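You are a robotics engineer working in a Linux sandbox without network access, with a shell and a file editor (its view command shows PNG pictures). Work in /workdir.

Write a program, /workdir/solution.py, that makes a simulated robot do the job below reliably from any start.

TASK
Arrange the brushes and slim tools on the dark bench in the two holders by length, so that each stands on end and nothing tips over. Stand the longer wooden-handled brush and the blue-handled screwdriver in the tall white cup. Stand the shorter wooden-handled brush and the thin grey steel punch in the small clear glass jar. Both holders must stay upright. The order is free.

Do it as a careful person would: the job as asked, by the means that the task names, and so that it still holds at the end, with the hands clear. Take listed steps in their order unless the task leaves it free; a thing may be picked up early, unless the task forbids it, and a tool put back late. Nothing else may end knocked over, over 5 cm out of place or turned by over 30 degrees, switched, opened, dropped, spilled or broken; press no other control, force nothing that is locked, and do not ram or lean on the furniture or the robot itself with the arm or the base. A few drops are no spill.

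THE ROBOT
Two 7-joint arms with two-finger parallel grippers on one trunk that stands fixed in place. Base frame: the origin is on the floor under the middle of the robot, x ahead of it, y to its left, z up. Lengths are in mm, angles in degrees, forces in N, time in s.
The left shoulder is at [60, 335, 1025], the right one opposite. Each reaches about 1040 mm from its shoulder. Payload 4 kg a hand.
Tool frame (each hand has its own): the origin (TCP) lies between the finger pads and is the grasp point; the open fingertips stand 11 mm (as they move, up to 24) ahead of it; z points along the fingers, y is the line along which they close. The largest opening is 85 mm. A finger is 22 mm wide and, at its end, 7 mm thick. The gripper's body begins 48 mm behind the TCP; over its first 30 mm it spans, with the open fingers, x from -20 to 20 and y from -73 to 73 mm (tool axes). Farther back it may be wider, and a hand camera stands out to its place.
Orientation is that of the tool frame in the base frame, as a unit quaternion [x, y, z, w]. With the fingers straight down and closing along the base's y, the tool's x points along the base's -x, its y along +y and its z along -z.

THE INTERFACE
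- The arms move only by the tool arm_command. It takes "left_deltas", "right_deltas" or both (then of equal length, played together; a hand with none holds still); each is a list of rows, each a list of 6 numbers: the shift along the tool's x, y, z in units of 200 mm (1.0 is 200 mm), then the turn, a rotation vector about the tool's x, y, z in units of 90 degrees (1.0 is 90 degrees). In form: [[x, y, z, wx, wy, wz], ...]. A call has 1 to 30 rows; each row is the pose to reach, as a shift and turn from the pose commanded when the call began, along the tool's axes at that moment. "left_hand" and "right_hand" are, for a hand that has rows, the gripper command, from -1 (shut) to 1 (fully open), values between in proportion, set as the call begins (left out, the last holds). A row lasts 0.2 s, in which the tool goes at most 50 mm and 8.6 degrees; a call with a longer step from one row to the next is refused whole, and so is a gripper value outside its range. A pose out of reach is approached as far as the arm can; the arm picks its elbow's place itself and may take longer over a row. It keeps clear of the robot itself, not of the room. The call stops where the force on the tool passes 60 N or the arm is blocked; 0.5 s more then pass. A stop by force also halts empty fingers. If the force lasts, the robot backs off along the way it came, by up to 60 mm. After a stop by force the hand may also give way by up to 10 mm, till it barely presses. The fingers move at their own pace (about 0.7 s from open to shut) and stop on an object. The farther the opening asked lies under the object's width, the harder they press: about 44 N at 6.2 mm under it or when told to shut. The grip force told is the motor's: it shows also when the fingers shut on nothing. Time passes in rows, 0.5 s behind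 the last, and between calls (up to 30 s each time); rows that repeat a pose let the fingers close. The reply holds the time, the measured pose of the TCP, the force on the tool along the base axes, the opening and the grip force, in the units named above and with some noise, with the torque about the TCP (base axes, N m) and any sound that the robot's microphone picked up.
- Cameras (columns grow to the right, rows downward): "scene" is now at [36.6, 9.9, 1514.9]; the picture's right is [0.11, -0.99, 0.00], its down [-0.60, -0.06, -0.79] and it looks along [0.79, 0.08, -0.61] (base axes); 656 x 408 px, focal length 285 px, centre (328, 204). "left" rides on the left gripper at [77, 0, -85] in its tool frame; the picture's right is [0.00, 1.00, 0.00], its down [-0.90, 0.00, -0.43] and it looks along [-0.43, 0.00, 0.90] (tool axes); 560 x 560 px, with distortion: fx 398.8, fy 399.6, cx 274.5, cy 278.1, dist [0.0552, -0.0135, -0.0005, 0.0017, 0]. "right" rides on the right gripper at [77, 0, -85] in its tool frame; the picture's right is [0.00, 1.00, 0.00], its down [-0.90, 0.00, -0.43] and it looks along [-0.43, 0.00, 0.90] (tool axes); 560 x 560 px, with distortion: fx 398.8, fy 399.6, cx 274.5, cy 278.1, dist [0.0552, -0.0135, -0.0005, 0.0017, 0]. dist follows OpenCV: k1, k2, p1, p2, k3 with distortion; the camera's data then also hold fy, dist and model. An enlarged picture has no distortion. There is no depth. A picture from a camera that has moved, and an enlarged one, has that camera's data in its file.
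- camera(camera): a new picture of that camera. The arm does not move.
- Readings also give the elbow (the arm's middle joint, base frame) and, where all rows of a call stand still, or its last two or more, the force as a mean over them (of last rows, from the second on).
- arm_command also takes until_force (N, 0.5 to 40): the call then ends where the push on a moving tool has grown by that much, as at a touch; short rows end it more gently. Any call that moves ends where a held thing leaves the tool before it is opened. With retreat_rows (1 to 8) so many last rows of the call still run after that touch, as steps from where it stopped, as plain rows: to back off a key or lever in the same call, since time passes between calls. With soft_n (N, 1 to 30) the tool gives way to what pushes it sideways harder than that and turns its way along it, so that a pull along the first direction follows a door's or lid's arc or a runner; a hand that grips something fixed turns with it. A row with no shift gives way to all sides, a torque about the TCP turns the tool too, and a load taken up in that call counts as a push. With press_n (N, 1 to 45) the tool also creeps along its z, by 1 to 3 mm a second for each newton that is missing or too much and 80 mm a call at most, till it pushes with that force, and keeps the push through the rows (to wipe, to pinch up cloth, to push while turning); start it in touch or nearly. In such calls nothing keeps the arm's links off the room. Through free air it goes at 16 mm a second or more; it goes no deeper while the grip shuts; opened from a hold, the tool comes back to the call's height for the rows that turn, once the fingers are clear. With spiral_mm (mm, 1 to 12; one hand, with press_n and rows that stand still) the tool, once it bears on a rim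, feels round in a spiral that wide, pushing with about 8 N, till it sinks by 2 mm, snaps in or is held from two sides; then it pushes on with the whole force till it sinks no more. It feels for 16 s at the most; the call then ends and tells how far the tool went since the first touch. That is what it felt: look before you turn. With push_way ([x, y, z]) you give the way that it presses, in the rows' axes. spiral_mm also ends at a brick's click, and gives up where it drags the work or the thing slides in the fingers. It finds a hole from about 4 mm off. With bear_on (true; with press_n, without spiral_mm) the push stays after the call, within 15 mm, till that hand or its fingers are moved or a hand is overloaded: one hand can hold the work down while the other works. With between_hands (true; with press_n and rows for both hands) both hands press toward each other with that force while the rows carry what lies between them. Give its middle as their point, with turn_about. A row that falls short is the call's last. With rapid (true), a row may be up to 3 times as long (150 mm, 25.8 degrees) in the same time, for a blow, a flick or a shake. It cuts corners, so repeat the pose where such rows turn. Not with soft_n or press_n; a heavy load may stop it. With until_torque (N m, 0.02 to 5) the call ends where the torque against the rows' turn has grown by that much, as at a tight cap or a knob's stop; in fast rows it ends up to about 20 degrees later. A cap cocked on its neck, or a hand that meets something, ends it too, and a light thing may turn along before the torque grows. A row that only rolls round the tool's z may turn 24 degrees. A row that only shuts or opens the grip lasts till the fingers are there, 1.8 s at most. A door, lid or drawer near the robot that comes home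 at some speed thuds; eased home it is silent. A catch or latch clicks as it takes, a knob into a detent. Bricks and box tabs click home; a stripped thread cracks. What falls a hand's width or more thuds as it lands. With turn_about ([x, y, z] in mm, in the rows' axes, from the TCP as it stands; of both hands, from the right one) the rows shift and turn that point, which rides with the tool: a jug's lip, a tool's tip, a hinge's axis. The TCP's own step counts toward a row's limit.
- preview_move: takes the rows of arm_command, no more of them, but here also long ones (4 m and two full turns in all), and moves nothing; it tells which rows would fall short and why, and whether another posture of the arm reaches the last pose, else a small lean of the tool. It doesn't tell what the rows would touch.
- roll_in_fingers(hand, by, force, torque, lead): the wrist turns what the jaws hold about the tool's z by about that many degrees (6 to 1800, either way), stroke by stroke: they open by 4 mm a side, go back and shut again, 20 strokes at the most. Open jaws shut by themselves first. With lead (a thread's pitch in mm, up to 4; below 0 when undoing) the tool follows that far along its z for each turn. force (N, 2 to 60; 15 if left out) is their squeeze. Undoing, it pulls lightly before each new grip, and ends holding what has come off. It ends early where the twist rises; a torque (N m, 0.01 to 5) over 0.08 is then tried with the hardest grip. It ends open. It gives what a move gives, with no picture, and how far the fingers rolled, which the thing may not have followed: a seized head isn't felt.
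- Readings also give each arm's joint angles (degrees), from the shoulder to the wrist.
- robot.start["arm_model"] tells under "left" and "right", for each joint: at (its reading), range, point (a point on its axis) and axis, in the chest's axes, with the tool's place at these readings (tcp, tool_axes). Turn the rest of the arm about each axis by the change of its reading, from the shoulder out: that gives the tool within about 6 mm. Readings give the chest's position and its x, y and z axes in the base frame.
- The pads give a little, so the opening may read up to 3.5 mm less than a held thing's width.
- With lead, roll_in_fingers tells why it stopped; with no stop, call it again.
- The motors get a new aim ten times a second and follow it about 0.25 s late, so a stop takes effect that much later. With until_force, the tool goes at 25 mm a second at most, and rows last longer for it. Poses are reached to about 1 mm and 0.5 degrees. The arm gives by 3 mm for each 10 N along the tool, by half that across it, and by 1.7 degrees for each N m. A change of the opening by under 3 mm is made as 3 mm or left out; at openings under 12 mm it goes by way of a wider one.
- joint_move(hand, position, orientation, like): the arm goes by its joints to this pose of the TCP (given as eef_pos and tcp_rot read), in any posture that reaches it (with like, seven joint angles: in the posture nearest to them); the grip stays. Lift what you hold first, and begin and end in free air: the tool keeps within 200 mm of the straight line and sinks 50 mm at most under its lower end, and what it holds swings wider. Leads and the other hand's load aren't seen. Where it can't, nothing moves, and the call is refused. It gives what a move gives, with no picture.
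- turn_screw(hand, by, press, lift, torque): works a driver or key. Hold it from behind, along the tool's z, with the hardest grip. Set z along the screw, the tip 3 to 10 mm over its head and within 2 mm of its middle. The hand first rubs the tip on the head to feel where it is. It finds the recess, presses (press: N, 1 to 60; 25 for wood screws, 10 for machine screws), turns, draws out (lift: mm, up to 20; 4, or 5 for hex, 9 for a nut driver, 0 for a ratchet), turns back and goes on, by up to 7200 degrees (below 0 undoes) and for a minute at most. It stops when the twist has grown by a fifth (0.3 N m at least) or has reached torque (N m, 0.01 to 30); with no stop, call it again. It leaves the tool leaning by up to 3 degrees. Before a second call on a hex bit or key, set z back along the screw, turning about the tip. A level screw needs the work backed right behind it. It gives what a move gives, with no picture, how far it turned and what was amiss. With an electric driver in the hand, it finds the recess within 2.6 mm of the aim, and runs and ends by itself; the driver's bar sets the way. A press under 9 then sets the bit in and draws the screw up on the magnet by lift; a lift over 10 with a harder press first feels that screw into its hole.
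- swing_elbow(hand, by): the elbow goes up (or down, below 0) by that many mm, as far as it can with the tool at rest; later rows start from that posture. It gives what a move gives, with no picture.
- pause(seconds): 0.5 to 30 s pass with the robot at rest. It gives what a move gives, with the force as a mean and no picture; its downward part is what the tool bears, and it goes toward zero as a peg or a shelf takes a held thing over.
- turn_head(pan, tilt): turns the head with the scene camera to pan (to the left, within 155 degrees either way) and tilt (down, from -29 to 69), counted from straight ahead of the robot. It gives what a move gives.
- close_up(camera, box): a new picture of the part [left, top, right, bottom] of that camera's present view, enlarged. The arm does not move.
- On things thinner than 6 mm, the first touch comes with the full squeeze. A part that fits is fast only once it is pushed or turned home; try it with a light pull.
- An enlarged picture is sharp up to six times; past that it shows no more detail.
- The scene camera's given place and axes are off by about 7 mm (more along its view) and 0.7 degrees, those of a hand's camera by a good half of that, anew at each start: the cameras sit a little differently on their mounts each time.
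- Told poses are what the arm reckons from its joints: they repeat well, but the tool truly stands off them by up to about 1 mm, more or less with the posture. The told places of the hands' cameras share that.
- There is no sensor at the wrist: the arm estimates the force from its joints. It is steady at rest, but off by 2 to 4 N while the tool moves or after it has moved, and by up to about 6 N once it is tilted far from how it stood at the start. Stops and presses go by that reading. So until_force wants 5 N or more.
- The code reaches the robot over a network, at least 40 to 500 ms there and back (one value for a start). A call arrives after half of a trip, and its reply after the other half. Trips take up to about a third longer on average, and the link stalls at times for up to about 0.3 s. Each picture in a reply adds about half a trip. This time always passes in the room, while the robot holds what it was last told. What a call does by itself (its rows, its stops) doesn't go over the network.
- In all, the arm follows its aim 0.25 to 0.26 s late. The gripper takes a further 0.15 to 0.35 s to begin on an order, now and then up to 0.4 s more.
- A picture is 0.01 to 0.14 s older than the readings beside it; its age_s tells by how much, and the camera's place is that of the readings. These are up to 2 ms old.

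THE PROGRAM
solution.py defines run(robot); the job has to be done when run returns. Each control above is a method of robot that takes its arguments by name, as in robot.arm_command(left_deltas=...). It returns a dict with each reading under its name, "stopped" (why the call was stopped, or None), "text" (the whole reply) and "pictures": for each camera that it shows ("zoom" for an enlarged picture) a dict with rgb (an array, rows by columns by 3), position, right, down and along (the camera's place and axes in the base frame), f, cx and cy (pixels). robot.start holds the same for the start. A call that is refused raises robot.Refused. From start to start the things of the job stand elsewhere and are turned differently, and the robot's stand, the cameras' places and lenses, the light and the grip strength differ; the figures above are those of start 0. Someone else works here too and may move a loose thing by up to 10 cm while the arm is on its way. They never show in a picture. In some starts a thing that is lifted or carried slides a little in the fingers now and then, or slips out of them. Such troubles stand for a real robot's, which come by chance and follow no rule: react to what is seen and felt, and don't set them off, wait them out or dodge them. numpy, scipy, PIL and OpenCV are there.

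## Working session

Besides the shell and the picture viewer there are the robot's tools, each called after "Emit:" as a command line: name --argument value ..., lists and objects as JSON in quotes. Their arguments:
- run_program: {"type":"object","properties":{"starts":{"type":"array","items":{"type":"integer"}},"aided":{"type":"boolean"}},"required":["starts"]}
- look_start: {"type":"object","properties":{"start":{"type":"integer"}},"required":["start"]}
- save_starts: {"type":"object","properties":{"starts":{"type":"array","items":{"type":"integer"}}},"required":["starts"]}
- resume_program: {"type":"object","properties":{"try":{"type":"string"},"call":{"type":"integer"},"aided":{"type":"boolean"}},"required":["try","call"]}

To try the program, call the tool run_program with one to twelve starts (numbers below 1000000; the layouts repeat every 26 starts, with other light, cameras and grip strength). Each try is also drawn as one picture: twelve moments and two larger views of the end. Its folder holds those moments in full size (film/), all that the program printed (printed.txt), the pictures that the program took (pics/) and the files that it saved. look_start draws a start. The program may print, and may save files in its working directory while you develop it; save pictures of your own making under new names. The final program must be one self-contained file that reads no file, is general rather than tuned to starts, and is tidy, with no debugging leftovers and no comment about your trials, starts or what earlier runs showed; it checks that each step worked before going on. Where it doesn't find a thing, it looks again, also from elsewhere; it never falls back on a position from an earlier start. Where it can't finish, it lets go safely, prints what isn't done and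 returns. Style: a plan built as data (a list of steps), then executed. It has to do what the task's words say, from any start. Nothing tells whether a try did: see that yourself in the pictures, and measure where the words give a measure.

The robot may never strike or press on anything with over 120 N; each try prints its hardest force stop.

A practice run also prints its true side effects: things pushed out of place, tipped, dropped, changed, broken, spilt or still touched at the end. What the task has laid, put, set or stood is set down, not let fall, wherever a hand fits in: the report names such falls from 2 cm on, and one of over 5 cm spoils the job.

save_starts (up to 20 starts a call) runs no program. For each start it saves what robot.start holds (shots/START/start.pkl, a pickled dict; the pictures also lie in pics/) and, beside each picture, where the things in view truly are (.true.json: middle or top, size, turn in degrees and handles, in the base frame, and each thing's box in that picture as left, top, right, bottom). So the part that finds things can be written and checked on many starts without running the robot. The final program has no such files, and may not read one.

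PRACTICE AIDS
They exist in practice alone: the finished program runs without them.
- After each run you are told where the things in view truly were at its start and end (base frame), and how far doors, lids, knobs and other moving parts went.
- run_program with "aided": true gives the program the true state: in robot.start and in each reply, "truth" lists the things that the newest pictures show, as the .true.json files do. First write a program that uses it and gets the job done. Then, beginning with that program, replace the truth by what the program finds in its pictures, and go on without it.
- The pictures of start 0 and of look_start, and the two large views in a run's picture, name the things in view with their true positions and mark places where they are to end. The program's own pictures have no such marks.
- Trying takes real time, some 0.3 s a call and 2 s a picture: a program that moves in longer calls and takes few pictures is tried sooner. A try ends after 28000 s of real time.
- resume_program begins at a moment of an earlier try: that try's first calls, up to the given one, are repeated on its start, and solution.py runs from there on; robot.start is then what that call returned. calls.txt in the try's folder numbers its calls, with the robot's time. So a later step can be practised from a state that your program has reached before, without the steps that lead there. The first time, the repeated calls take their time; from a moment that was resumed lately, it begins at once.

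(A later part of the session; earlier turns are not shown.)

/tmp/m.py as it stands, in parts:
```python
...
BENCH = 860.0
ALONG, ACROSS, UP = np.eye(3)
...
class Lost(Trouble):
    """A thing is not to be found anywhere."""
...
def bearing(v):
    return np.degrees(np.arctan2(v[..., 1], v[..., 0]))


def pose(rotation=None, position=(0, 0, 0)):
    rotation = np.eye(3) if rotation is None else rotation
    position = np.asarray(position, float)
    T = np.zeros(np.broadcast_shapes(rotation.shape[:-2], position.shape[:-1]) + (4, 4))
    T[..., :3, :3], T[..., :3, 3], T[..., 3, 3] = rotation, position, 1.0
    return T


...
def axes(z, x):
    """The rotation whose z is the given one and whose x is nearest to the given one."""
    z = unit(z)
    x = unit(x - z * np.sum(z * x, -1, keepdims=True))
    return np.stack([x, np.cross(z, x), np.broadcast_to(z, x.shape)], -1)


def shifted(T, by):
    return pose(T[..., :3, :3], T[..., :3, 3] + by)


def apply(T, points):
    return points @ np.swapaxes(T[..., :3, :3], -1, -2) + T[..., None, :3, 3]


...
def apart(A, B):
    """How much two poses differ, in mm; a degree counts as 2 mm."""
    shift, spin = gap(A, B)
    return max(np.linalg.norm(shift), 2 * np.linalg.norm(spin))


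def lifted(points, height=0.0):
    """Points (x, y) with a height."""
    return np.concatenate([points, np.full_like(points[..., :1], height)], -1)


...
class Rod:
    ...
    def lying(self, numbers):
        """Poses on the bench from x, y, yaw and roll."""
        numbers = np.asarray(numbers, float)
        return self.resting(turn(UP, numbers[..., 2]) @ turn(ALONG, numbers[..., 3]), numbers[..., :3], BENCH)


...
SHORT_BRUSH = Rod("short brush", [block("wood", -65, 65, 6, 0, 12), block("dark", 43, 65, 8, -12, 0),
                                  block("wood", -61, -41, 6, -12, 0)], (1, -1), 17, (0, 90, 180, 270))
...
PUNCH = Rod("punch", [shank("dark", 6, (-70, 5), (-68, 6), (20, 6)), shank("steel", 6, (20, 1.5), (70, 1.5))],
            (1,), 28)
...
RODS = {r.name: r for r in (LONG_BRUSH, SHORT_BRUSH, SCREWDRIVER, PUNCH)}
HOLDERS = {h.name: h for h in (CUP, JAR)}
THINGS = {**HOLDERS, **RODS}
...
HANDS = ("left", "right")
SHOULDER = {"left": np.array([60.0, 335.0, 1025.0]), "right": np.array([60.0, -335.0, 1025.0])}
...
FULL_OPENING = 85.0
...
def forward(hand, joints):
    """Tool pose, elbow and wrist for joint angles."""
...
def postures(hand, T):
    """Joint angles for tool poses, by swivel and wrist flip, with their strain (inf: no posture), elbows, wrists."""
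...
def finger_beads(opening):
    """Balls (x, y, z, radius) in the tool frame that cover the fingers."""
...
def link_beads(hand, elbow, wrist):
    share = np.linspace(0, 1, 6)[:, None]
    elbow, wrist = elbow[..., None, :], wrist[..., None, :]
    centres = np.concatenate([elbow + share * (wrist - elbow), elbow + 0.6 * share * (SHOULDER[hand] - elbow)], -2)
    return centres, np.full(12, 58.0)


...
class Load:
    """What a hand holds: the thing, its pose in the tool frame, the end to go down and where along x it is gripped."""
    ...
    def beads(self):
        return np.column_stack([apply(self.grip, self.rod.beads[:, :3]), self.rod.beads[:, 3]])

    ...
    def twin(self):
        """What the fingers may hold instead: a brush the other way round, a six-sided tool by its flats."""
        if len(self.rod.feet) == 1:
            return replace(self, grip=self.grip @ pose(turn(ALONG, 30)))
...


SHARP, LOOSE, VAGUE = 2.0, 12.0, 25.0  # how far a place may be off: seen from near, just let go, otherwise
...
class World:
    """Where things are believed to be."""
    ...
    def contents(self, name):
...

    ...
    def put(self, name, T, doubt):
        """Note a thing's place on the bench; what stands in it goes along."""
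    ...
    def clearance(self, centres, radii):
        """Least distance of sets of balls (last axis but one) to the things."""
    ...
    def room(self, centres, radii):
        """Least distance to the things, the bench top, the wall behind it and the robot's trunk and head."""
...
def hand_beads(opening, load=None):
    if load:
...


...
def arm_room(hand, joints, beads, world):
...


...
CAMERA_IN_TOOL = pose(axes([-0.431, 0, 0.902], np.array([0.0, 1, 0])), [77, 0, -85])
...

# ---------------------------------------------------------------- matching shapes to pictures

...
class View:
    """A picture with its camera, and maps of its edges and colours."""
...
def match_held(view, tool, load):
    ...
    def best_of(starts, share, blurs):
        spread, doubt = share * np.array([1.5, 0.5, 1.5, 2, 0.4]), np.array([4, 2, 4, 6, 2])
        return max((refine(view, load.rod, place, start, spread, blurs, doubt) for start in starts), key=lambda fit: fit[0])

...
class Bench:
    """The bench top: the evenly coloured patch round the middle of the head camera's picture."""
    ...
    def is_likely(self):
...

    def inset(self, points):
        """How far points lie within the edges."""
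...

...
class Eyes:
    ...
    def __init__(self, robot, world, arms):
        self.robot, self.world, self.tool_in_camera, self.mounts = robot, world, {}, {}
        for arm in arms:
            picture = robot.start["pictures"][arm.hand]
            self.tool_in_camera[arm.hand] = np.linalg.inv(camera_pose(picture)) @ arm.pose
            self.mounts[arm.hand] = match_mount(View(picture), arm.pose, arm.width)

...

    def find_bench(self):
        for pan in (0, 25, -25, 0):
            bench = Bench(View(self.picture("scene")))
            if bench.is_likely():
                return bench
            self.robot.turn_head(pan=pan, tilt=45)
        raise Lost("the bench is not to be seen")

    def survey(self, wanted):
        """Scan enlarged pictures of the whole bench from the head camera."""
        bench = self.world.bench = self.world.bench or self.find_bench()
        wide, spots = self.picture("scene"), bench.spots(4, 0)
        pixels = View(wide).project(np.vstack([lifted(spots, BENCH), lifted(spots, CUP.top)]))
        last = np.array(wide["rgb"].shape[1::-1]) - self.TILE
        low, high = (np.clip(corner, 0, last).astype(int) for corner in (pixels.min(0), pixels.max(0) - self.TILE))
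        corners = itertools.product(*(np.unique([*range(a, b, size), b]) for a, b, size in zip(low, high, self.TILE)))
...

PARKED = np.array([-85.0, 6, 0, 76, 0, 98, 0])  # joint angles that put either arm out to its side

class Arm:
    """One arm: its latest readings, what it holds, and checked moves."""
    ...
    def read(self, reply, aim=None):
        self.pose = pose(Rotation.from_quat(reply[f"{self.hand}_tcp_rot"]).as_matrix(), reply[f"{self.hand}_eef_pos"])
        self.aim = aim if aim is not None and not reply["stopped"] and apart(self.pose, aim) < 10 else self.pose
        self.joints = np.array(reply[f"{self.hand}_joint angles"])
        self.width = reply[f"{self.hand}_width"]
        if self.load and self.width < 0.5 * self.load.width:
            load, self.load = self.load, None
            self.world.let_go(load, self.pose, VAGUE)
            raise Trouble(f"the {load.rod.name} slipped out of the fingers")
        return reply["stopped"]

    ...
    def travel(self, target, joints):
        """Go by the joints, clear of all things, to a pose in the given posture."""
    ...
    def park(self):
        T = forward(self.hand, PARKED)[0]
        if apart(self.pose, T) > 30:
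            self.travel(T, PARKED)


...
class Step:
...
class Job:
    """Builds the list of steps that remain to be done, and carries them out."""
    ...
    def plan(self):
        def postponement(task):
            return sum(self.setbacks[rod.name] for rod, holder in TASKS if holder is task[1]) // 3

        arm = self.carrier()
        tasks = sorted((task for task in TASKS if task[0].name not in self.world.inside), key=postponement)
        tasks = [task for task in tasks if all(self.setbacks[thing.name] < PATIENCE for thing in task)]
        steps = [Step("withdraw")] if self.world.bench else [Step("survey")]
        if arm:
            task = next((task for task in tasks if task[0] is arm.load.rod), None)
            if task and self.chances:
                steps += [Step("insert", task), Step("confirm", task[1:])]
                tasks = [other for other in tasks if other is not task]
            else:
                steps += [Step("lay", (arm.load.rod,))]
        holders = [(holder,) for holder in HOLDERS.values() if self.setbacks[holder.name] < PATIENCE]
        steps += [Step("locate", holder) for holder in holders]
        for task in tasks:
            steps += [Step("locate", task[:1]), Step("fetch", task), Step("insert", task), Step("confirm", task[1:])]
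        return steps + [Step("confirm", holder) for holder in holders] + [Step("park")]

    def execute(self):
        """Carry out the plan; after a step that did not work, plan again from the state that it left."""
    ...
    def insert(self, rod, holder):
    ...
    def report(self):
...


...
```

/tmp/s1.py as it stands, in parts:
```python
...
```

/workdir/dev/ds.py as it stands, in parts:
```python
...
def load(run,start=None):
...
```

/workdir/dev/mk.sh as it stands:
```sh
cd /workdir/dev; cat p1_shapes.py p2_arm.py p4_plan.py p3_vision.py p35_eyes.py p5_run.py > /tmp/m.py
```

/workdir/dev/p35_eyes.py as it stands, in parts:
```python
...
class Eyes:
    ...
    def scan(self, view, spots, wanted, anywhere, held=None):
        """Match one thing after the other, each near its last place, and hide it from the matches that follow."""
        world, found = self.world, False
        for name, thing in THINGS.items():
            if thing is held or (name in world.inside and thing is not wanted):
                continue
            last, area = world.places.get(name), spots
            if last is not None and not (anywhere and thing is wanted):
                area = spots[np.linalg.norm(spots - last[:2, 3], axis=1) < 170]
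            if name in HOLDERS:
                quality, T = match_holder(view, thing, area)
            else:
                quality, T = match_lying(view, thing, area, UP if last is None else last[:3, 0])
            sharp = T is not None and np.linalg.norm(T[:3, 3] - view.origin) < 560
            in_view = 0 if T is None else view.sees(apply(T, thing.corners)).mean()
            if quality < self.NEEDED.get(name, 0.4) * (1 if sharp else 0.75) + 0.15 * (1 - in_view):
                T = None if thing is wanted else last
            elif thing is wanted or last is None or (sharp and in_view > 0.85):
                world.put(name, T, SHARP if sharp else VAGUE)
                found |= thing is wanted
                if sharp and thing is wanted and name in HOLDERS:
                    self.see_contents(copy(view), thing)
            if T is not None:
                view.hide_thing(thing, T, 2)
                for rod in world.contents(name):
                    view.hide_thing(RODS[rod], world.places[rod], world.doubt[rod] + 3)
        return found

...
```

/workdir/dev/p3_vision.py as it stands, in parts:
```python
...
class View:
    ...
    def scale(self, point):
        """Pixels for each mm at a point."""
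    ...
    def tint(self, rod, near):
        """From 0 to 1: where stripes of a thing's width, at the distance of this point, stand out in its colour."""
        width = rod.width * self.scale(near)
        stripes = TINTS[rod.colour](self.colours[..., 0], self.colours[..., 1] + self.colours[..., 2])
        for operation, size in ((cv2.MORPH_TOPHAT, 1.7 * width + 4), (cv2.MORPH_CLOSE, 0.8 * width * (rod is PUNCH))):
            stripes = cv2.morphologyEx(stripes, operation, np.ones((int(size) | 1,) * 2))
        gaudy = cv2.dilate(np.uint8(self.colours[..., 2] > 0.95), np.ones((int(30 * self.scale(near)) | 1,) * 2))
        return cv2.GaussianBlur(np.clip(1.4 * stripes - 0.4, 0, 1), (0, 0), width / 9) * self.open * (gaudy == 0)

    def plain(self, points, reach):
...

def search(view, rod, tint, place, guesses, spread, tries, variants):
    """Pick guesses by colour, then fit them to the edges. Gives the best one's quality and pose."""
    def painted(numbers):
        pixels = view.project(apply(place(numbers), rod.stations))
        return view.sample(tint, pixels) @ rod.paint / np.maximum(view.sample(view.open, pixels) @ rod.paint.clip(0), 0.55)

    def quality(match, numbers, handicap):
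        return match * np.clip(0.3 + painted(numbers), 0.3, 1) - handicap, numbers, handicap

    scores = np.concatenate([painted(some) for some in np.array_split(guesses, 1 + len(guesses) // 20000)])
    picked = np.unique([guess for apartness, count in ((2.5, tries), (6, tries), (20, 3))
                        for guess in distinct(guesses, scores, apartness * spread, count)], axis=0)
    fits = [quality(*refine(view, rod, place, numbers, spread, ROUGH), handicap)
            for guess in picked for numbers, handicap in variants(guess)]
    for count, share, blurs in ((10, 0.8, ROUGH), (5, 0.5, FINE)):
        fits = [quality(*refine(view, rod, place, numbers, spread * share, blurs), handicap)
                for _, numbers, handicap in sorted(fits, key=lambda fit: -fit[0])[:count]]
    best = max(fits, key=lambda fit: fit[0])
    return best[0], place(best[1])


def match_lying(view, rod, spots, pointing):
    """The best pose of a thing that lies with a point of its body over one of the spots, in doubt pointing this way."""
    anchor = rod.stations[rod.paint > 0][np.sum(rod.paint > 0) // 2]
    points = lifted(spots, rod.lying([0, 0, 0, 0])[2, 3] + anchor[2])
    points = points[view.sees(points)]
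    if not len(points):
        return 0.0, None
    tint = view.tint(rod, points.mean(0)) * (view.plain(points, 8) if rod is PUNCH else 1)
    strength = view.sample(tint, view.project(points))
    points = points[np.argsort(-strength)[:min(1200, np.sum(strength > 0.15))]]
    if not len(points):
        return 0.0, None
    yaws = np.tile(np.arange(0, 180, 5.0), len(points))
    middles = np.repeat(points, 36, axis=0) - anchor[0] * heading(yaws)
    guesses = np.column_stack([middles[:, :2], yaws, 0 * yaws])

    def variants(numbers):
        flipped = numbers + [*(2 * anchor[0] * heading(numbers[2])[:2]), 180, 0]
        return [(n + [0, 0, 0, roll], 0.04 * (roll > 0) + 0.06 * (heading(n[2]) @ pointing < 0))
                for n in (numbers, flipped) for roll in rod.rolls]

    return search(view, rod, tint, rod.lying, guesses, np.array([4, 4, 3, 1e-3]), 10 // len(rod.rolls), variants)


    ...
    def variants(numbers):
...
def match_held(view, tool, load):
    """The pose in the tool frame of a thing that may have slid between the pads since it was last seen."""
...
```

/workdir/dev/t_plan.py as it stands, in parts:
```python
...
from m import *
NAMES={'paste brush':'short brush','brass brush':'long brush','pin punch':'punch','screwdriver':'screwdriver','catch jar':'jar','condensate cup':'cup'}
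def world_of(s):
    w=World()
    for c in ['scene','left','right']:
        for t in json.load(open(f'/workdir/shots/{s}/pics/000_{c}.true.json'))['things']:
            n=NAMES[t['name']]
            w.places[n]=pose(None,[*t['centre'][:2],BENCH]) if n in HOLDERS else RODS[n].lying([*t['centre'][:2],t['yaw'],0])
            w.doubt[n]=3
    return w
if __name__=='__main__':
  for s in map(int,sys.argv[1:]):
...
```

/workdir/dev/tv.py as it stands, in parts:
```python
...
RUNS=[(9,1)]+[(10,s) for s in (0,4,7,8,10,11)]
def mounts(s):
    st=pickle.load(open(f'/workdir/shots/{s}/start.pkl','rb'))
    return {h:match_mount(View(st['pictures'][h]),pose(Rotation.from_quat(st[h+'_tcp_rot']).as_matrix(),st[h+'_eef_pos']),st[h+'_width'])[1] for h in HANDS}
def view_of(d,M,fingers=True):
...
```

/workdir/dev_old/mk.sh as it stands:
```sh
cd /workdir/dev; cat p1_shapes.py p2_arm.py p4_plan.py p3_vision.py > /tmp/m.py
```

```bash
cd /workdir && python - <<'E'
def sub(path, old, new):
    s=open(path).read(); assert old in s, old[:50]; open(path,'w').write(s.replace(old,new))
p='dev/p3_vision.py'
sub(p,'''def search(view, rod, tint, place, guesses, spread, tries, variants):
    """Pick guesses by colour, then fit them to the edges. Gives the best one's quality and pose."""''',
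'''def search(view, rod, tint, place, guesses, spread, tries, variants, hints=()):
    """Pick guesses by colour, then fit them and the hints to the edges. Gives the best one's quality and pose."""''')
sub(p,"for guess in picked for numbers, handicap in variants(guess)]","for guess in [*picked, *hints] for numbers, handicap in variants(guess)]")
sub(p,'''def match_lying(view, rod, spots, pointing):
    """The best pose of a thing that lies with a point of its body over one of the spots, in doubt pointing this way."""''',
'''def match_lying(view, rod, spots, last):
    """The best pose of a thing that lies with a point of its body over one of the spots; last is its former pose."""''')
sub(p,'''    guesses = np.column_stack([middles[:, :2], yaws, 0 * yaws])
''','''    guesses = np.column_stack([middles[:, :2], yaws, 0 * yaws])
    hints, pointing = ([], UP) if last is None else ([np.array([*last[:2, 3], bearing(last[:3, 0]), 0])], last[:3, 0])
''')
sub(p,"np.array([4, 4, 3, 1e-3]), 10 // len(rod.rolls), variants)","np.array([4, 4, 3, 1e-3]), 16 // len(rod.rolls), variants, hints)")
sub('dev/p35_eyes.py',"area, UP if last is None else last[:3, 0])","area, last)")
E
sh dev/mk.sh; export OMP_NUM_THREADS=1 OPENBLAS_NUM_THREADS=1; python /tmp/s1.py | awk '{printf "%s %s %s |", $1,$2,$3} /punch/{print ""}'; (python /tmp/s2.py 0 > /tmp/o0 2>&1 &  python /tmp/s2.py 1 > /tmp/o1 2>&1; wait); cat /tmp/o0 /tmp/o1 | grep -E "FAIL|!!!|\[|Error"; cat /tmp/o0 /tmp/o1 | grep -o " t[0-9.]* " | tr -d t | awk '{s+=$1} END{print s/NR}'
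```

```text
1 [ 764. |cup q0.57 True |jar q0.40 True |long brush q0.50 |short brush q0.70 |screwdriver q0.68 True |punch q0.50 True |
0 [ 791.9 |cup q0.48 True |jar q0.37 True |long brush q0.51 |short brush q0.69 |screwdriver q0.66 True |punch q0.58 True |
4 [ 760. |cup q0.48 True |jar q0.34 True |long brush q0.56 |short brush q0.54 |screwdriver q0.68 True |punch q0.59 True |
7 [910. 142.] |cup q0.47 True |jar q0.33 True |long brush q0.61 |short brush q0.72 |screwdriver q0.65 True |punch q0.36 True |
8 [ 764.5 |cup q0.49 True |jar q0.28 False |long brush q0.50 |short brush q0.65 |screwdriver q0.65 True |punch q0.58 True |
10 [ 759.1 |cup q0.45 True |jar q0.27 True |long brush q0.49 |short brush q0.58 |screwdriver q0.62 True |punch q0.47 True |
11 [ 756.7 |cup q0.51 True |jar q0.37 True |long brush q0.41 |short brush q0.63 |screwdriver q0.71 True |punch q0.57 True |
2.54273
```

```bash
cd /workdir && python - <<'E'
def sub(path, old, new):
    s=open(path).read(); assert old in s, old[:50]; open(path,'w').write(s.replace(old,new))
p='dev/p3_vision.py'
sub(p,'''        gaudy = cv2.dilate(np.uint8(self.colours[..., 2] > 0.95), np.ones((int(30 * self.scale(near)) | 1,) * 2))
        return cv2.GaussianBlur(np.clip(1.4 * stripes - 0.4, 0, 1), (0, 0), width / 9) * self.open * (gaudy == 0)
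''','''        if rod is SHORT_BRUSH:  # a gaudy yellow handle is not wood
            stripes *= cv2.erode(np.uint8(self.colours[..., 2] < 0.95), np.ones((int(30 * self.scale(near)) | 1,) * 2))
        return cv2.GaussianBlur(np.clip(1.4 * stripes - 0.4, 0, 1), (0, 0), width / 9) * self.open
''')
E
sh dev/mk.sh; export OMP_NUM_THREADS=1 OPENBLAS_NUM_THREADS=1; python /tmp/s1.py | awk '{printf "%s %s %s |", $1,$2,$3} /punch/{print ""}' &
cat > /tmp/s9.py <<'E'
import sys; sys.path.insert(0,'/workdir/dev')
from tv import *
for run,s in RUNS:
    D=load(run,s); M=mounts(s); last=None; row=[]
    for i,d in enumerate(D):
        if d.get('load') and d['kind'] in ('lifted','holder','approach'):
            n,g,f=d['load']; rod=RODS[n]; t=d['truth'].get(n)
            if not t: continue
            v=view_of(d,M); tool=d['poses'][d['camera']]; t0=time.time()
            L=Load(rod,g,f,-f*(rod.length/2-rod.grip_at))
            if rod is PUNCH and d['widths'][d['camera']]<11.2: L=L.twin()
            q,G=match_held(v,tool,L)
            Ti=np.linalg.inv(tool@g)
            tr=apply(Ti,np.array([t['centre']],float))[0]; fit=(Ti@tool@G)[:3,3]
            pitch=np.degrees(np.arcsin((np.linalg.inv(g)@G)[2,0]))
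            row.append(f"{d['kind'][:2]} q{q:.2f} {fit} err{fit-tr} p{pitch:.0f}")
            if d['kind']=='approach': print(s,n[:5],' | '.join(row),'t%.1f'%(time.time()-t0)); row=[]
E
python /tmp/s9.py; wait
```

```text
0 short li q0.74 [ 0.8 -0.1  1.1] err[1.  0.2 2. ] p1 | ho q0.79 [ 1.3 -0.1  1.1] err[1.6 0.7 1.2] p-1 | ap q0.75 [ 2.7 -0.3 -1.1] err[ 2.2 -1.  -1.4] p-0 t0.4
0 punch li q0.65 [ 0.3 -0.1 -1.2] err[-0.2 -0.2 -1.9] p-1 | ho q0.80 [ 0.6 -0.8 -0.7] err[ 1.3 -0.2 -1.5] p-1 | ap q0.84 [-0.3 -0.2 -4.3] err[ 0.1 -0.3 -5.4] p-4 t0.3
0 long  li q0.80 [-1.1  1.  -0.4] err[-1.1  0.9 -0. ] p0 | ho q0.77 [-1.3  1.5  1.3] err[-1.1  1.3 -0.1] p0 | ap q0.70 [-3.6  0.2  0.3] err[-3.2  0.5  0.4] p0 t0.6
0 screw li q0.78 [ 0.6 -0.3 -0. ] err[ 0.2 -0.6  0.3] p-0 | ho q0.80 [0.8 0.1 0.7] err[0.3 0.1 0.6] p-0 | ap q0.73 [ 0.2 -0.6 -5.4] err[ 0.1 -0.6 -0.7] p-4 t0.6
4 short li q0.76 [-0.2 -0.2  0.2] err[ 0.1 -0.2  0.6] p-0 | ho q0.75 [ 0.3  0.2 -0.1] err[-0.  -0.1 -0.1] p-0 | ap q0.75 [ 2.5  0.1 -1.4] err[ 2.5 -0.2 -2. ] p-2 t0.3
7 short li q0.84 [-1.   0.4  1.2] err[0.  0.5 0.8] p-0 | ho q0.84 [-0.9  0.1  1.2] err[-1.   0.8  0.7] p-0 | ap q0.73 [-0.7  0.3  1.1] err[-0.6  0.3 -0.1] p-1 t0.3
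7 punch li q0.65 [ 0.3 -0.3  0.6] err[0.2 0.1 0.4] p0 | ho q0.67 [ 0.1 -0.2 -1.9] err[ 0.2 -0.9  0.2] p-1 | ap q0.60 [ 0.8  0.1 -3. ] err[ 0.9  0.7 -1.1] p-1 t0.3
7 long  li q0.79 [-2.   0.1  2.6] err[-1.7 -0.5  3.1] p-2 | li q0.78 [-1.7 -0.   2.4] err[-1.3 -0.8  2.1] p-1 | ho q0.76 [-1.9 -0.   1.5] err[-2.  -1.   0.8] p-0 | ap q0.73 [-4.6 -0.5  1.8] err[-2.9  0.6  0.1] p-1 t0.3
7 screw li q0.78 [ 0.7 -0.5  0. ] err[ 0.1 -0.1  0.2] p-1 | ho q0.80 [ 0.7 -0.3  0.7] err[0.8 0.1 1.6] p-0 | ap q0.76 [ 0.6 -0.1 -0. ] err[ 0.6 -0.2  0.4] p-1 t0.7
8 short li q0.80 [-0.7  0.1  1. ] err[-0.4 -0.2  1.1] p-1 | ho q0.82 [-0.7 -0.1  0.4] err[-0.3 -0.3  0.1] p-1 | ap q0.67 [-1.7  0.  -2. ] err[-2.   0.6 -1.6] p0 t0.3
8 punch li q0.65 [-1.4  0.2 -0.2] err[-1.  -0.3  0.2] p-1 | li q0.77 [ 1.3 -0.1 -2.9] err[ 1.5 -0.2 -3.1] p-2 | ho q0.80 [ 1.3 -0.1 -1.3] err[ 0.4  1.2 -1.9] p-1 | ap q0.72 [ 1.5  0.2 -0.5] err[ 0.9 -1.   0.3] p1 t0.3
8 long  li q0.85 [-1.1 -0.7  1.1] err[-1.4 -0.5  1.3] p-1 | ho q0.83 [-0.8 -0.5 -1.1] err[-0.6 -0.1 -1.1] p1 | ap q0.82 [-0.4 -0.4 -1.1] err[-0.6  0.3  0.2] p1 t0.3
8 screw li q0.77 [ 0.2  1.3 -0.9] err[ 0.1  0.9 -0.1] p-1 | ho q0.77 [ 0.2  2.  -0.6] err[ 0.1  0.8 -0.9] p-1 | ap q0.73 [ 0.5  1.3 -1. ] err[ 1.6 -0.6  0.6] p-1 t0.6
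10 short li q0.75 [ 0.1 -0.3  1.1] err[ 0.3 -0.3  1. ] p1 | ho q0.76 [-0.1 -0.3  1. ] err[ 1.  -0.4  1.7] p0 | ap q0.79 [-0.1 -0.6  1. ] err[ 0.1 -0.2  0.3] p1 t0.3
10 punch li q0.70 [ 0.4 -0.5  1. ] err[ 0.3 -0.8  0.3] p-0 | ho q0.75 [-0.1 -0.4 -1.4] err[ 1.5 -0.9 -1.7] p-2 | ap q0.81 [-0.5 -0.5  0.7] err[-0.1  0.9  0.2] p0 t0.3
10 long  li q0.61 [0.6 1.  0.9] err[1.1 0.4 1.4] p0 | ho q0.58 [0.1 1.3 0.4] err[0.6 1.5 1.5] p-0 | ap q0.57 [ 2.   0.8 -0.6] err[ 3.2  0.6 -0. ] p-0 t0.4
10 screw li q0.78 [ 1.3 -0.4  0.6] err[ 0.7 -0.6  1.2] p-0 | ho q0.78 [1.1 0.1 1.1] err[ 1.1 -1.1  1.9] p-0 | ap q0.76 [ 2.  -0.5  0.9] err[0.1 0.4 1.1] p-0 t0.8
11 short li q0.76 [ 0.5 -0.1 -2.6] err[-0.1  0.1 -0.2] p-2 | ho q0.72 [ 0.4  0.2 -2. ] err[ 0.  -0.2  0.3] p-2 | ap q0.74 [ 0.8 -0.1 -2. ] err[-0.2 -0.4  0.6] p-2 t0.4
1 [ 764. |cup q0.57 True |jar q0.40 True |long brush q0.62 |short brush q0.70 |screwdriver q0.68 True |punch q0.50 True |
0 [ 791.9 |cup q0.48 True |jar q0.37 True |long brush q0.57 |short brush q0.69 |screwdriver q0.66 True |punch q0.58 True |
4 [ 760. |cup q0.48 True |jar q0.34 True |long brush q0.56 |short brush q0.54 |screwdriver q0.68 True |punch q0.59 True |
7 [910. 142.] |cup q0.47 True |jar q0.33 True |long brush q0.68 |short brush q0.72 |screwdriver q0.65 True |punch q0.36 True |
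8 [ 764.5 |cup q0.49 True |jar q0.28 False |long brush q0.63 |short brush q0.65 |screwdriver q0.65 True |punch q0.58 True |
10 [ 759.1 |cup q0.45 True |jar q0.27 True |long brush q0.63 |short brush q0.58 |screwdriver q0.62 True |punch q0.47 True |
11 [ 756.7 |cup q0.51 True |jar q0.37 True |long brush q0.53 |short brush q0.63 |screwdriver q0.71 True |punch q0.57 True |
```

```bash
cd /workdir && cat > /tmp/s10.py <<'E'
import sys; sys.path.insert(0,'/workdir/dev')
from tv import *
import m
rf=m.refine
def run_(k,run,s):
    D=load(run,s); M=mounts(s); out=[]
    for i,d in enumerate(D):
        if d.get('load') and d['kind'] in ('lifted','holder','approach','hover'):
            n,g,f=d['load']; rod=RODS[n]; t=d['truth'].get(n)
            if d['kind']=='lifted':
                L=Load(rod,g,f,-f*(rod.length/2-rod.grip_at))
                if rod is PUNCH and d['widths'][d['camera']]<11.2: L=L.twin()
            v=view_of(d,M); tool=d['poses'][d['camera']]
            m.refine=lambda view,rod,place,start,spread,blurs,doubt: rf(view,rod,place,start,spread,blurs,doubt*k)
            q,G=match_held(v,tool,L); L=replace(L,grip=G)
            if not t or d['kind'] in('lifted','holder'): continue
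            X=tool@G; ax=np.sin(np.radians(0))
            Ti=np.linalg.inv(tool@g); err=(Ti@X)[:3,3]-apply(Ti,np.array([t['centre']],float))[0]
            out.append((n,s,q,*err,np.degrees(np.arcsin((np.linalg.inv(g)@G)[2,0]))))
    return out
for k in ([1,1,1,1,1],[.5,1,.5,.5,1],[.4,1,.4,1,1],[.25,.5,.25,.25,.5])[int(sys.argv[1])::2]:
    R=sum((run_(np.array(k),*r) for r in RUNS[1:]),[])
    print(k)
    for n in RODS:
        E=np.array([r[2:] for r in R if r[0]==n]); print('  ',n[:5],'q %.2f'%E[:,0].min(),'rms',np.sqrt((E[:,1:4]**2).mean(0)),'z',E[:,3],'p',E[:,4],flush=True)
E
export OMP_NUM_THREADS=1 OPENBLAS_NUM_THREADS=1; (python /tmp/s10.py 0 > /tmp/o0 2>&1 &  python /tmp/s10.py 1 > /tmp/o1 2>&1; wait); cat /tmp/o0 /tmp/o1
```

```text
[1, 1, 1, 1, 1]
   long  q 0.54 rms [2.3 0.6 0.5] z [ 0.4 -0.6  0.1 -0.9  0.2  0.7 -0.  -0.2] p [ 0.2  0.2 -0.4  0.2  1.4  0.4 -0.5 -0.4]
   short q 0.67 rms [1.7 0.4 1.2] z [-1.3 -0.9 -2.1 -1.4  0.3  0.3 -1.6 -2.3  0.4  0.4  0.6  0. ] p [-0.7 -1.5 -1.5 -1.5 -0.   0.1  0.3  1.   0.4  0.3 -2.3 -2.1]
   screw q 0.73 rms [0.8 0.3 0.6] z [-0.9 -0.6  0.4  0.1  0.6  0.1  1.   0.5] p [-4.6 -4.6 -1.1 -1.1 -1.1 -1.  -0.2 -0.3]
   punch q 0.60 rms [0.9 0.7 3. ] z [-5.4 -6.  -1.2 -1.3 -0.1 -1.3  0.1 -1.3] p [-4.6 -4.8 -1.3 -1.3  0.5 -0.4 -0.1 -1.7]
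[0.4, 1, 0.4, 1, 1]
   long  q 0.55 rms [2.  0.6 0.3] z [ 0.4 -0.6 -0.  -0.3  0.1 -0.2  0.1 -0. ] p [ 0.1  0.4 -1.1 -0.8  1.   0.7 -0.4 -0.3]
   short q 0.68 rms [1.1 0.4 1. ] z [-1.3 -1.3 -0.7 -0.1 -0.2 -0.1 -1.8 -2.   0.2  0.3  0.3 -0.2] p [-0.3 -0.9 -0.3 -0.2 -0.6 -0.3  1.  -0.4  0.6  0.5 -2.  -2. ]
   screw q 0.73 rms [0.8 0.3 0.6] z [-0.6 -0.6  0.4  0.   0.6  0.1  1.1  0.5] p [-4.3 -4.5 -1.1 -1.2 -1.1 -1.2 -0.1 -0.4]
   punch q 0.59 rms [0.9 0.7 2.8] z [-5.  -5.6 -0.9 -1.2 -0.1 -0.2  0.   1.5] p [-4.1 -4.4 -1.5 -1.4  0.4  0.7 -0.1  0.8]
[0.5, 1, 0.5, 0.5, 1]
   long  q 0.56 rms [2.  0.6 0.3] z [ 0.4 -0.6 -0.  -0.3  0.1 -0.3  0.1 -0. ] p [ 0.1  0.4 -0.8 -0.8  1.1  1.  -0.4 -0.4]
   short q 0.68 rms [1.1 0.4 1. ] z [-1.3 -1.3 -0.7 -0.1 -0.1  0.  -1.8 -2.1  0.3  0.3  0.4 -0.1] p [-0.3 -0.9 -0.3 -0.2 -0.4 -0.2  0.9 -0.4  0.6  0.4 -2.  -2. ]
   screw q 0.71 rms [0.8 0.3 0.6] z [-0.6 -0.6  0.4  0.1  0.6  0.1  1.1  0.5] p [-4.2 -4.4 -1.1 -1.1 -1.2 -1.1 -0.1 -0.3]
   punch q 0.60 rms [0.9 0.7 2.5] z [-4.2 -5.2 -1.  -1.3 -1.6 -0.3 -0.3  0.1] p [-3.3 -4.  -1.4 -1.4 -0.8  0.6 -0.5 -0.5]
[0.25, 0.5, 0.25, 0.25, 0.5]
   long  q 0.53 rms [2.3 0.6 0.3] z [ 0.5 -0.4 -0.  -0.4  0.1 -0.2 -0.  -0.1] p [ 0.1  0.4 -1.  -0.8  0.8  0.8 -0.1 -0.1]
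   short q 0.64 rms [1.1 0.4 0.8] z [-0.1 -1.3 -0.7 -0.2 -0.3 -0.2 -1.2 -2.2  0.2  0.3  0.2 -0.4] p [ 0.2 -0.7 -0.2 -0.2 -0.7 -0.5  0.   0.5  0.6  0.5 -1.8 -1.8]
   screw q 0.67 rms [0.8 0.3 0.6] z [-0.6 -0.6  0.5  0.   0.7  0.1  1.1  0.5] p [-4.1 -4.1 -1.  -1.2 -1.  -1.1 -0.1 -0.3]
   punch q 0.58 rms [0.8 0.7 1.8] z [-2.4 -3.3 -0.9 -1.1 -1.7 -2.2 -0.2  0.3] p [-1.7 -2.1 -1.4 -1.4 -0.9 -1.  -0.5 -0.3]
```

```bash
cd /workdir && python - <<'E'
def sub(path, old, new):
    s=open(path).read(); assert old in s, old[:50]; open(path,'w').write(s.replace(old,new))
sub('dev/p3_vision.py',"np.array([4, 2, 4, 6, 2])","np.array([1.5, 1.5, 1.5, 2.5, 1.5])")
p='dev/p35_eyes.py'
sub(p,'''    def find_bench(self):
        for pan in (0, 25, -25, 0):
            bench = Bench(View(self.picture("scene")))
            if bench.is_likely():
                return bench
            self.robot.turn_head(pan=pan, tilt=45)
        raise Lost("the bench is not to be seen")

    def survey(self, wanted):
        """Scan enlarged pictures of the whole bench from the head camera."""
        bench = self.world.bench = self.world.bench or self.find_bench()
        wide, spots = self.picture("scene"), bench.spots(4, 0)
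''','''    def find_bench(self):
        """Measure the bench top, if need be with the head turned. Gives the picture that shows it."""
        for pan in (0, 25, -25, 0):
            picture = self.picture("scene")
            bench = Bench(View(picture))
            if bench.is_likely():
                self.world.bench = bench
                return picture
            self.robot.turn_head(pan=pan, tilt=45)
        raise Lost("the bench is not to be seen")

    def survey(self, wanted):
        """Scan enlarged pictures of the whole bench from the head camera."""
        wide, spots = self.find_bench(), self.world.bench.spots(4, 0)
''')
sub(p,'''        for arm in arms:
            picture = robot.start''','''        bench = Bench(View(robot.start["pictures"]["scene"]))
        world.bench = bench if bench.is_likely() else None
        for arm in arms:
            picture = robot.start''')
p='dev/p5_run.py'
sub(p,'''PARKED = np.array([-85.0, 6, 0, 76, 0, 98, 0])  # joint angles that put either arm out to its side''',
'''PARKED = np.array([[swing, 6, 0, 76, 0, 98, 0] for swing in (-85.0, -65.0, -45.0, -25.0)])  # an arm out to its side''')
sub(p,'''        T = forward(self.hand, PARKED)[0]
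        if apart(self.pose, T) > 30:
            self.travel(T, PARKED)
''','''        joints = PARKED[np.argmax(arm_room(self.hand, PARKED, hand_beads(FULL_OPENING), self.world) > 40)]
        T = forward(self.hand, joints)[0]
        if apart(self.pose, T) > 30:
            self.travel(T, joints)
''')
sub(p,'''        steps = [Step("withdraw")] if self.world.bench else [Step("survey")]
''','''        steps = [Step("withdraw")] if self.world.places else [Step("survey")]
''')
E
cat > dev/mock.py <<'E'
"""Kinematic mock of robot and eyes: tests planner + job logic offline."""
import sys,json,time,pickle,io,contextlib; sys.path.insert(0,'/tmp')
import m
from m import *
NAMES={'paste brush':'short brush','brass brush':'long brush','pin punch':'punch','screwdriver':'screwdriver','catch jar':'jar','condensate cup':'cup'}
def truth_of(s):
    P={}
    for c in ['scene','left','right']:
        for t in json.load(open(f'/workdir/shots/{s}/pics/000_{c}.true.json'))['things']:
            n=NAMES[t['name']]
            P[n]=pose(None,[*t['centre'][:2],BENCH]) if n in HOLDERS else RODS[n].lying([*t['centre'][:2],t['yaw'],0])
    return P
class Robot:
    class Refused(Exception): pass
    def __init__(s,start,P):
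        s.start=start; s.P=P; s.q={h:np.array(start[h+'_joint angles'],float) for h in HANDS}; s.w={h:85. for h in HANDS}; s.t=0; s.job=None; s.held={}; s.worst=(99,'')
        s.aim={h:forward(h,s.q[h])[0] for h in HANDS}
    def reply(s,stopped=None):
        r={'stopped':stopped}
        for h in HANDS:
            T=s.aim[h]; r[h+'_eef_pos']=T[:3,3]; r[h+'_tcp_rot']=Rotation.from_matrix(T[:3,:3]).as_quat(); r[h+'_joint angles']=s.q[h]; r[h+'_width']=s.w[h]
        return r
    def ik(s,h,T,like):
        q,st=postures(h,T)[:2]; d=np.where(np.isfinite(st),np.abs(q-like).sum(-1),np.inf)
        return q[np.argmin(d)] if np.isfinite(d.min()) else None
    def joint_move(s,hand,position,orientation,like):
        s.aim[hand]=pose(Rotation.from_quat(orientation).as_matrix(),position); s.t+=1.5+np.abs(np.array(like)-s.q[hand]).max()/25; s.q[hand]=np.array(like); return s.reply()
    def arm_command(s,until_force=None,**k):
        h='left' if 'left_deltas' in k else 'right'; arm=s.job.arms[h]; T0=s.aim[h]; s.t+=1+.2*len(k[h+'_deltas'])
        if h+'_hand' in k:
            s.w[h]=(k[h+'_hand']+1)*42.5
            if s.w[h]==0: s.w[h]=s.pending.width; s.held[h]=s.pending; del s.P[s.pending.rod.name]
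            elif h in s.held:
                L=s.held.pop(h); s.P[L.rod.name]=s.job.world.places[L.rod.name]
        for r in k[h+'_deltas']:
            T=T0@pose(Rotation.from_rotvec(np.array(r[3:])*90,degrees=True).as_matrix(),np.array(r[:3])*200)
            q=s.ik(h,T,s.q[h])
            if q is None or np.abs(q-s.q[h]).max()>60: print('   MOCK unreachable',h,T[:3,3].round(),None if q is None else (q-s.q[h]).round()); return s.reply()
            s.aim[h],s.q[h]=T,q
            if until_force:
                if arm.load:
                    X=apply(T@arm.load.grip,arm.load.rod.corners); low=X[:,2].min()-(4.3 if np.ptp(X[:,2])>60 else 0)
                else: b=finger_beads(s.w[h]); low=(apply(T,b[:,:3])[:,2]-b[:,3]).min()
                if low<BENCH-.5: return s.reply('touch')
        return s.reply()
class MockEyes:
    def __init__(s,robot,world,arms): s.r,s.world=robot,world; world.bench=robot.bench; s.rng=np.random.default_rng(0)
    def survey(s,wanted):
        for n,T in s.r.P.items():
            if n not in s.world.places or THINGS[n] is wanted: s.world.put(n,shifted(T,lifted(s.rng.normal(0,7,2))),VAGUE)
        return True
    def through(s,arm,follow=True): s.r.t+=1
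    def may_be_there(s,v,h): return True
    def look(s,arm,wanted,anywhere=False):
        C=np.linalg.inv(arm.pose@CAMERA_IN_TOOL); found=False; s.r.t+=4
        for n,T in s.r.P.items():
            if n in s.world.inside: continue
            p=apply(C@T,THINGS[n].corners); vis=(np.abs(p[:,:2]).max(1)<.68*p[:,2]).mean()
            if (vis>.85 and np.linalg.norm(p.mean(0))<560) or (THINGS[n] is wanted and vis>.4):
                s.world.put(n,T,SHARP)
                if THINGS[n] is wanted:
                    found=True
                    for c in s.world.contents(n): s.world.doubt[c]=SHARP
        return found
m.Eyes=MockEyes
def go(start,P,bench):
    r=Robot(start,dict(P)); r.bench=bench; job=r.job=Job(r); ev=[]; t0=time.time()
    g0=Arm.grasp
    def grasp(a,load): r.pending=load; g0(a,load)
    for a in job.arms.values(): a.grasp=lambda l,a=a: grasp(a,l)
    tk=job.take
    def take(g): ev.append(f"{g.load.rod.name[:5]}:{g.style.hand[0]}{g.style.foot:+d}/{g.style.tilt}/{g.style.skew:.0f}{'M' if g.style.middle else ''}"); tk(g)
    job.take=take
    wi=job.way_in
    def way_in(a,h):
        w=wi(a,h); job.slack=w.slack; return w
    job.way_in=way_in
    ins=job.insert
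    def insert(rod,h): ins(rod,h); ev[-1]+=f' s{job.slack:.0f}'
    job.insert=insert
    job.execute(); job.report(); print('   ',' | '.join(ev),f'sim {r.t:.0f}s cpu {time.time()-t0:.0f}s',flush=True)
def random_layout(bench,rng):
    """Things anywhere on the left 950 mm of the bench."""
    ax=bench.axes[1]*np.sign(bench.axes[1][1]); corner=bench.middle+ax*bench.half[1]
    while True:
        w=World()
        for n,(a,b) in {'cup':(250,800),'jar':(80,620),'long brush':(450,1000),'screwdriver':(220,820),'short brush':(100,480),'punch':(70,330)}.items():
            for _ in range(200):
                xy=corner-ax*rng.uniform(a,b)+bench.axes[0]*rng.uniform(-250,230 if n in HOLDERS or n=='long brush' else 130)
                T=pose(None,[*xy,BENCH]) if n in HOLDERS else RODS[n].lying([*xy,rng.uniform(0,360),0])
                pts=apply(T,THINGS[n].corners if n in HOLDERS else RODS[n].skin)
                if bench.inset(pts).min()>15 and w.clearance(pts,0)>30 and min(np.linalg.norm(xy-s[:2]) for s in SHOULDER.values())<940 and not any(np.linalg.norm(xy-w.places[h][:2,3])<70 for h in HOLDERS if h in w.places): w.places[n]=T; break
        if len(w.places)==6: return w.places
if __name__=='__main__':
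    for a in map(int,sys.argv[1:]):
        s=a%13; start=pickle.load(open(f'/workdir/shots/{s}/start.pkl','rb')); bench=Bench(View(start['pictures']['scene']))
        P=truth_of(s)
        if a>=13 or len(P)<6:
            R=random_layout(bench,np.random.default_rng(a))
            if a<13: print('incomplete truth',set(R)-set(P))
            P=R if a>=13 else {**R,**P}
        # the start picture has the arms and other things in it: rebuild the bare map
        pts=bench.CORNER+bench.CELL*np.moveaxis(np.indices(bench.CELLS),0,-1); bench.bare=np.minimum(bench.inset(pts),World(P).clearance(lifted(pts,BENCH+10)[...,None,:],0))
        print('---',a); go(start,P,bench)
E
sh dev/mk.sh; export OMP_NUM_THREADS=1 OPENBLAS_NUM_THREADS=1; (timeout 550 python dev/mock.py 0 2 4 6 8 10 12 > /tmp/o0 2>&1 &  timeout 550 python dev/mock.py 1 3 5 7 9 11 > /tmp/o1 2>&1; wait); cat /tmp/o0 /tmp/o1
```

```text
--- 0
Done: all four stand in their holders.
    short:l+1/27/0 s12 | punch:l+1/35/0 s6 | long :r-1/35/0 s25 | screw:l+1/35/0 s9 sim 495s cpu 6s
--- 2
confirm 'cup': no free way for the right arm
locate 'cup': no free way for the right arm
locate 'cup': no free way for the right arm
locate 'cup': no free way for the right arm
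locate 'cup': no free way for the right arm
locate 'cup': no free way for the right arm
locate 'cup': no free way for the right arm
locate 'cup': no free way for the right arm
confirm 'jar': no free way for the right arm
locate 'jar': no free way for the right arm
locate 'jar': no free way for the right arm
locate 'jar': no free way for the right arm
locate 'jar': no free way for the right arm
locate 'jar': no free way for the right arm
locate 'jar': no free way for the right arm
locate 'jar': no free way for the right arm
park: no free way for the right arm
park: no free way for the right arm
park: no free way for the right arm
park: no free way for the right arm
park: no free way for the right arm
park: no free way for the right arm
park: no free way for the right arm
park: no free way for the right arm
park: no free way for the right arm
park: no free way for the right arm
park: no free way for the right arm
park: no free way for the right arm
park: no free way for the right arm
park: no free way for the right arm
park: no free way for the right arm
park: no free way for the right arm
park: no free way for the right arm
park: no free way for the right arm
park: no free way for the right arm
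park: no free way for the right arm
park: no free way for the right arm
park: no free way for the right arm
park: no free way for the right arm
park: no free way for the right arm
Not done: the short brush was not seen to stand in the jar; the punch was not seen to stand in the jar; the long brush was not seen to stand in the cup; the screwdriver was not seen to stand in the cup
    short:l+1/35/0 s12 | punch:l+1/35/0 s6 | long :r+1/18/0 s25 | screw:r+1/10/-12 s9 sim 485s cpu 61s
--- 4
Done: all four stand in their holders.
    short:r+1/35/0 s12 | punch:l-1/30/-15M | punch:l+1/35/0 s6 | long :l-1/35/0 s25 | screw:l+1/35/0 s8 sim 547s cpu 9s
--- 6
Done: all four stand in their holders.
    short:l-1/35/0 s13 | punch:l+1/35/0 s7 | long :r-1/27/0 s25 | screw:r+1/27/0 s8 sim 516s cpu 6s
--- 8
Done: all four stand in their holders.
    short:r-1/10/12 s13 | punch:l-1/43/0M | punch:r+1/35/0 s7 | long :r-1/35/0 s25 | screw:r+1/35/0 s9 sim 570s cpu 12s
--- 10
Done: all four stand in their holders.
    short:l+1/35/0 s12 | punch:l+1/27/0 s6 | long :r+1/27/0 s25 | screw:l+1/10/0 s8 sim 550s cpu 6s
--- 12
Done: all four stand in their holders.
    short:r+1/18/0 s12 | punch:l+1/10/0 s5 | long :r+1/35/0 s25 | screw:l+1/10/0 s9 sim 540s cpu 9s
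--- 1
Done: all four stand in their holders.
    short:l+1/35/0 s12 | punch:l+1/35/0 s6 | long :r+1/35/0 s25 | screw:r+1/18/0 s9 sim 554s cpu 7s
--- 3
Done: all four stand in their holders.
    short:l+1/35/0 s12 | punch:l+1/35/0 s6 | long :r+1/35/0 s25 | screw:l+1/18/0 s8 sim 521s cpu 7s
--- 5
Done: all four stand in their holders.
    short:r+1/35/0 s12 | punch:l+1/35/0 s6 | long :r+1/35/0 s25 | screw:r+1/35/0 s10 sim 451s cpu 8s
--- 7
Done: all four stand in their holders.
    short:l-1/35/0 s13 | punch:l+1/35/0 s7 | long :l-1/35/0 s25 | screw:l+1/18/0 s9 sim 454s cpu 7s
--- 9
Done: all four stand in their holders.
    short:l-1/35/0 s13 | punch:r+1/35/0 s6 | long :r+1/27/0 s25 | screw:r+1/27/0 s8 sim 511s cpu 6s
--- 11
Done: all four stand in their holders.
    short:l+1/35/0 s12 | punch:l-1/43/0M | punch:l+1/35/0 s6 | long :r-1/35/0 s25 | screw:l+1/27/0 s9 sim 589s cpu 9s
```

```bash
cd /workdir && cat > /tmp/d1.py <<'E'
import sys; sys.path.insert(0,'/workdir/dev')
import mock, m
from mock import *
np.set_printoptions(suppress=True,precision=0,linewidth=170)
r0=m.route
def route(hand,start,goal,beads,world,margin=30.):
    try: return r0(hand,start,goal,beads,world,margin)
    except Trouble:
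        for q in (start,goal):
            T,e,w=forward(hand,q); print(q,T[:3,3],T[:3,2]*100,e,w,'room',arm_room(hand,q,beads,world),'hand',world.room(apply(T,beads[:,:3]),beads[:,3]),'things',world.clearance(apply(T,beads[:,:3]),beads[:,3]),'links',world.room(*link_beads(hand,e,w)))
        print({n:T[:3,3] for n,T in world.places.items()}); pickle.dump((hand,start,goal,beads,world),open('/tmp/route.pkl','wb')); sys.exit()
m.route=route
s=2; start=pickle.load(open(f'/workdir/shots/{s}/start.pkl','rb')); bench=Bench(View(start['pictures']['scene']))
go(start,truth_of(s),bench)
E
python /tmp/d1.py
```

```text
[112.  60.  62. 108.  51.  48.  50.] [ 458.  -26. 1041.] [ 92. -38.  -9.] [ -77.    2. 1237.] [ 172.   91. 1068.] room -167.2563107118449 hand 27.601970434285846 things 39.804536956759215 links -167.2563107118449
[-85.   6.   0.  76.   0.  98.   0.] [  91. -689. 1178.] [  -0.    0. -100.] [  64. -379. 1443.] [  91. -689. 1487.] room 173.83308914621625 hand 294.54769477017953 things 716.4235442769983 links 173.83308914621625
{'jar': array([895., 270., 860.]), 'cup': array([562., -71., 860.]), 'short brush': array([900., 260., 929.]), 'punch': array([885., 282., 934.]), 'long brush': array([580., -75., 964.]), 'screwdriver': array([543., -61., 954.])}
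```

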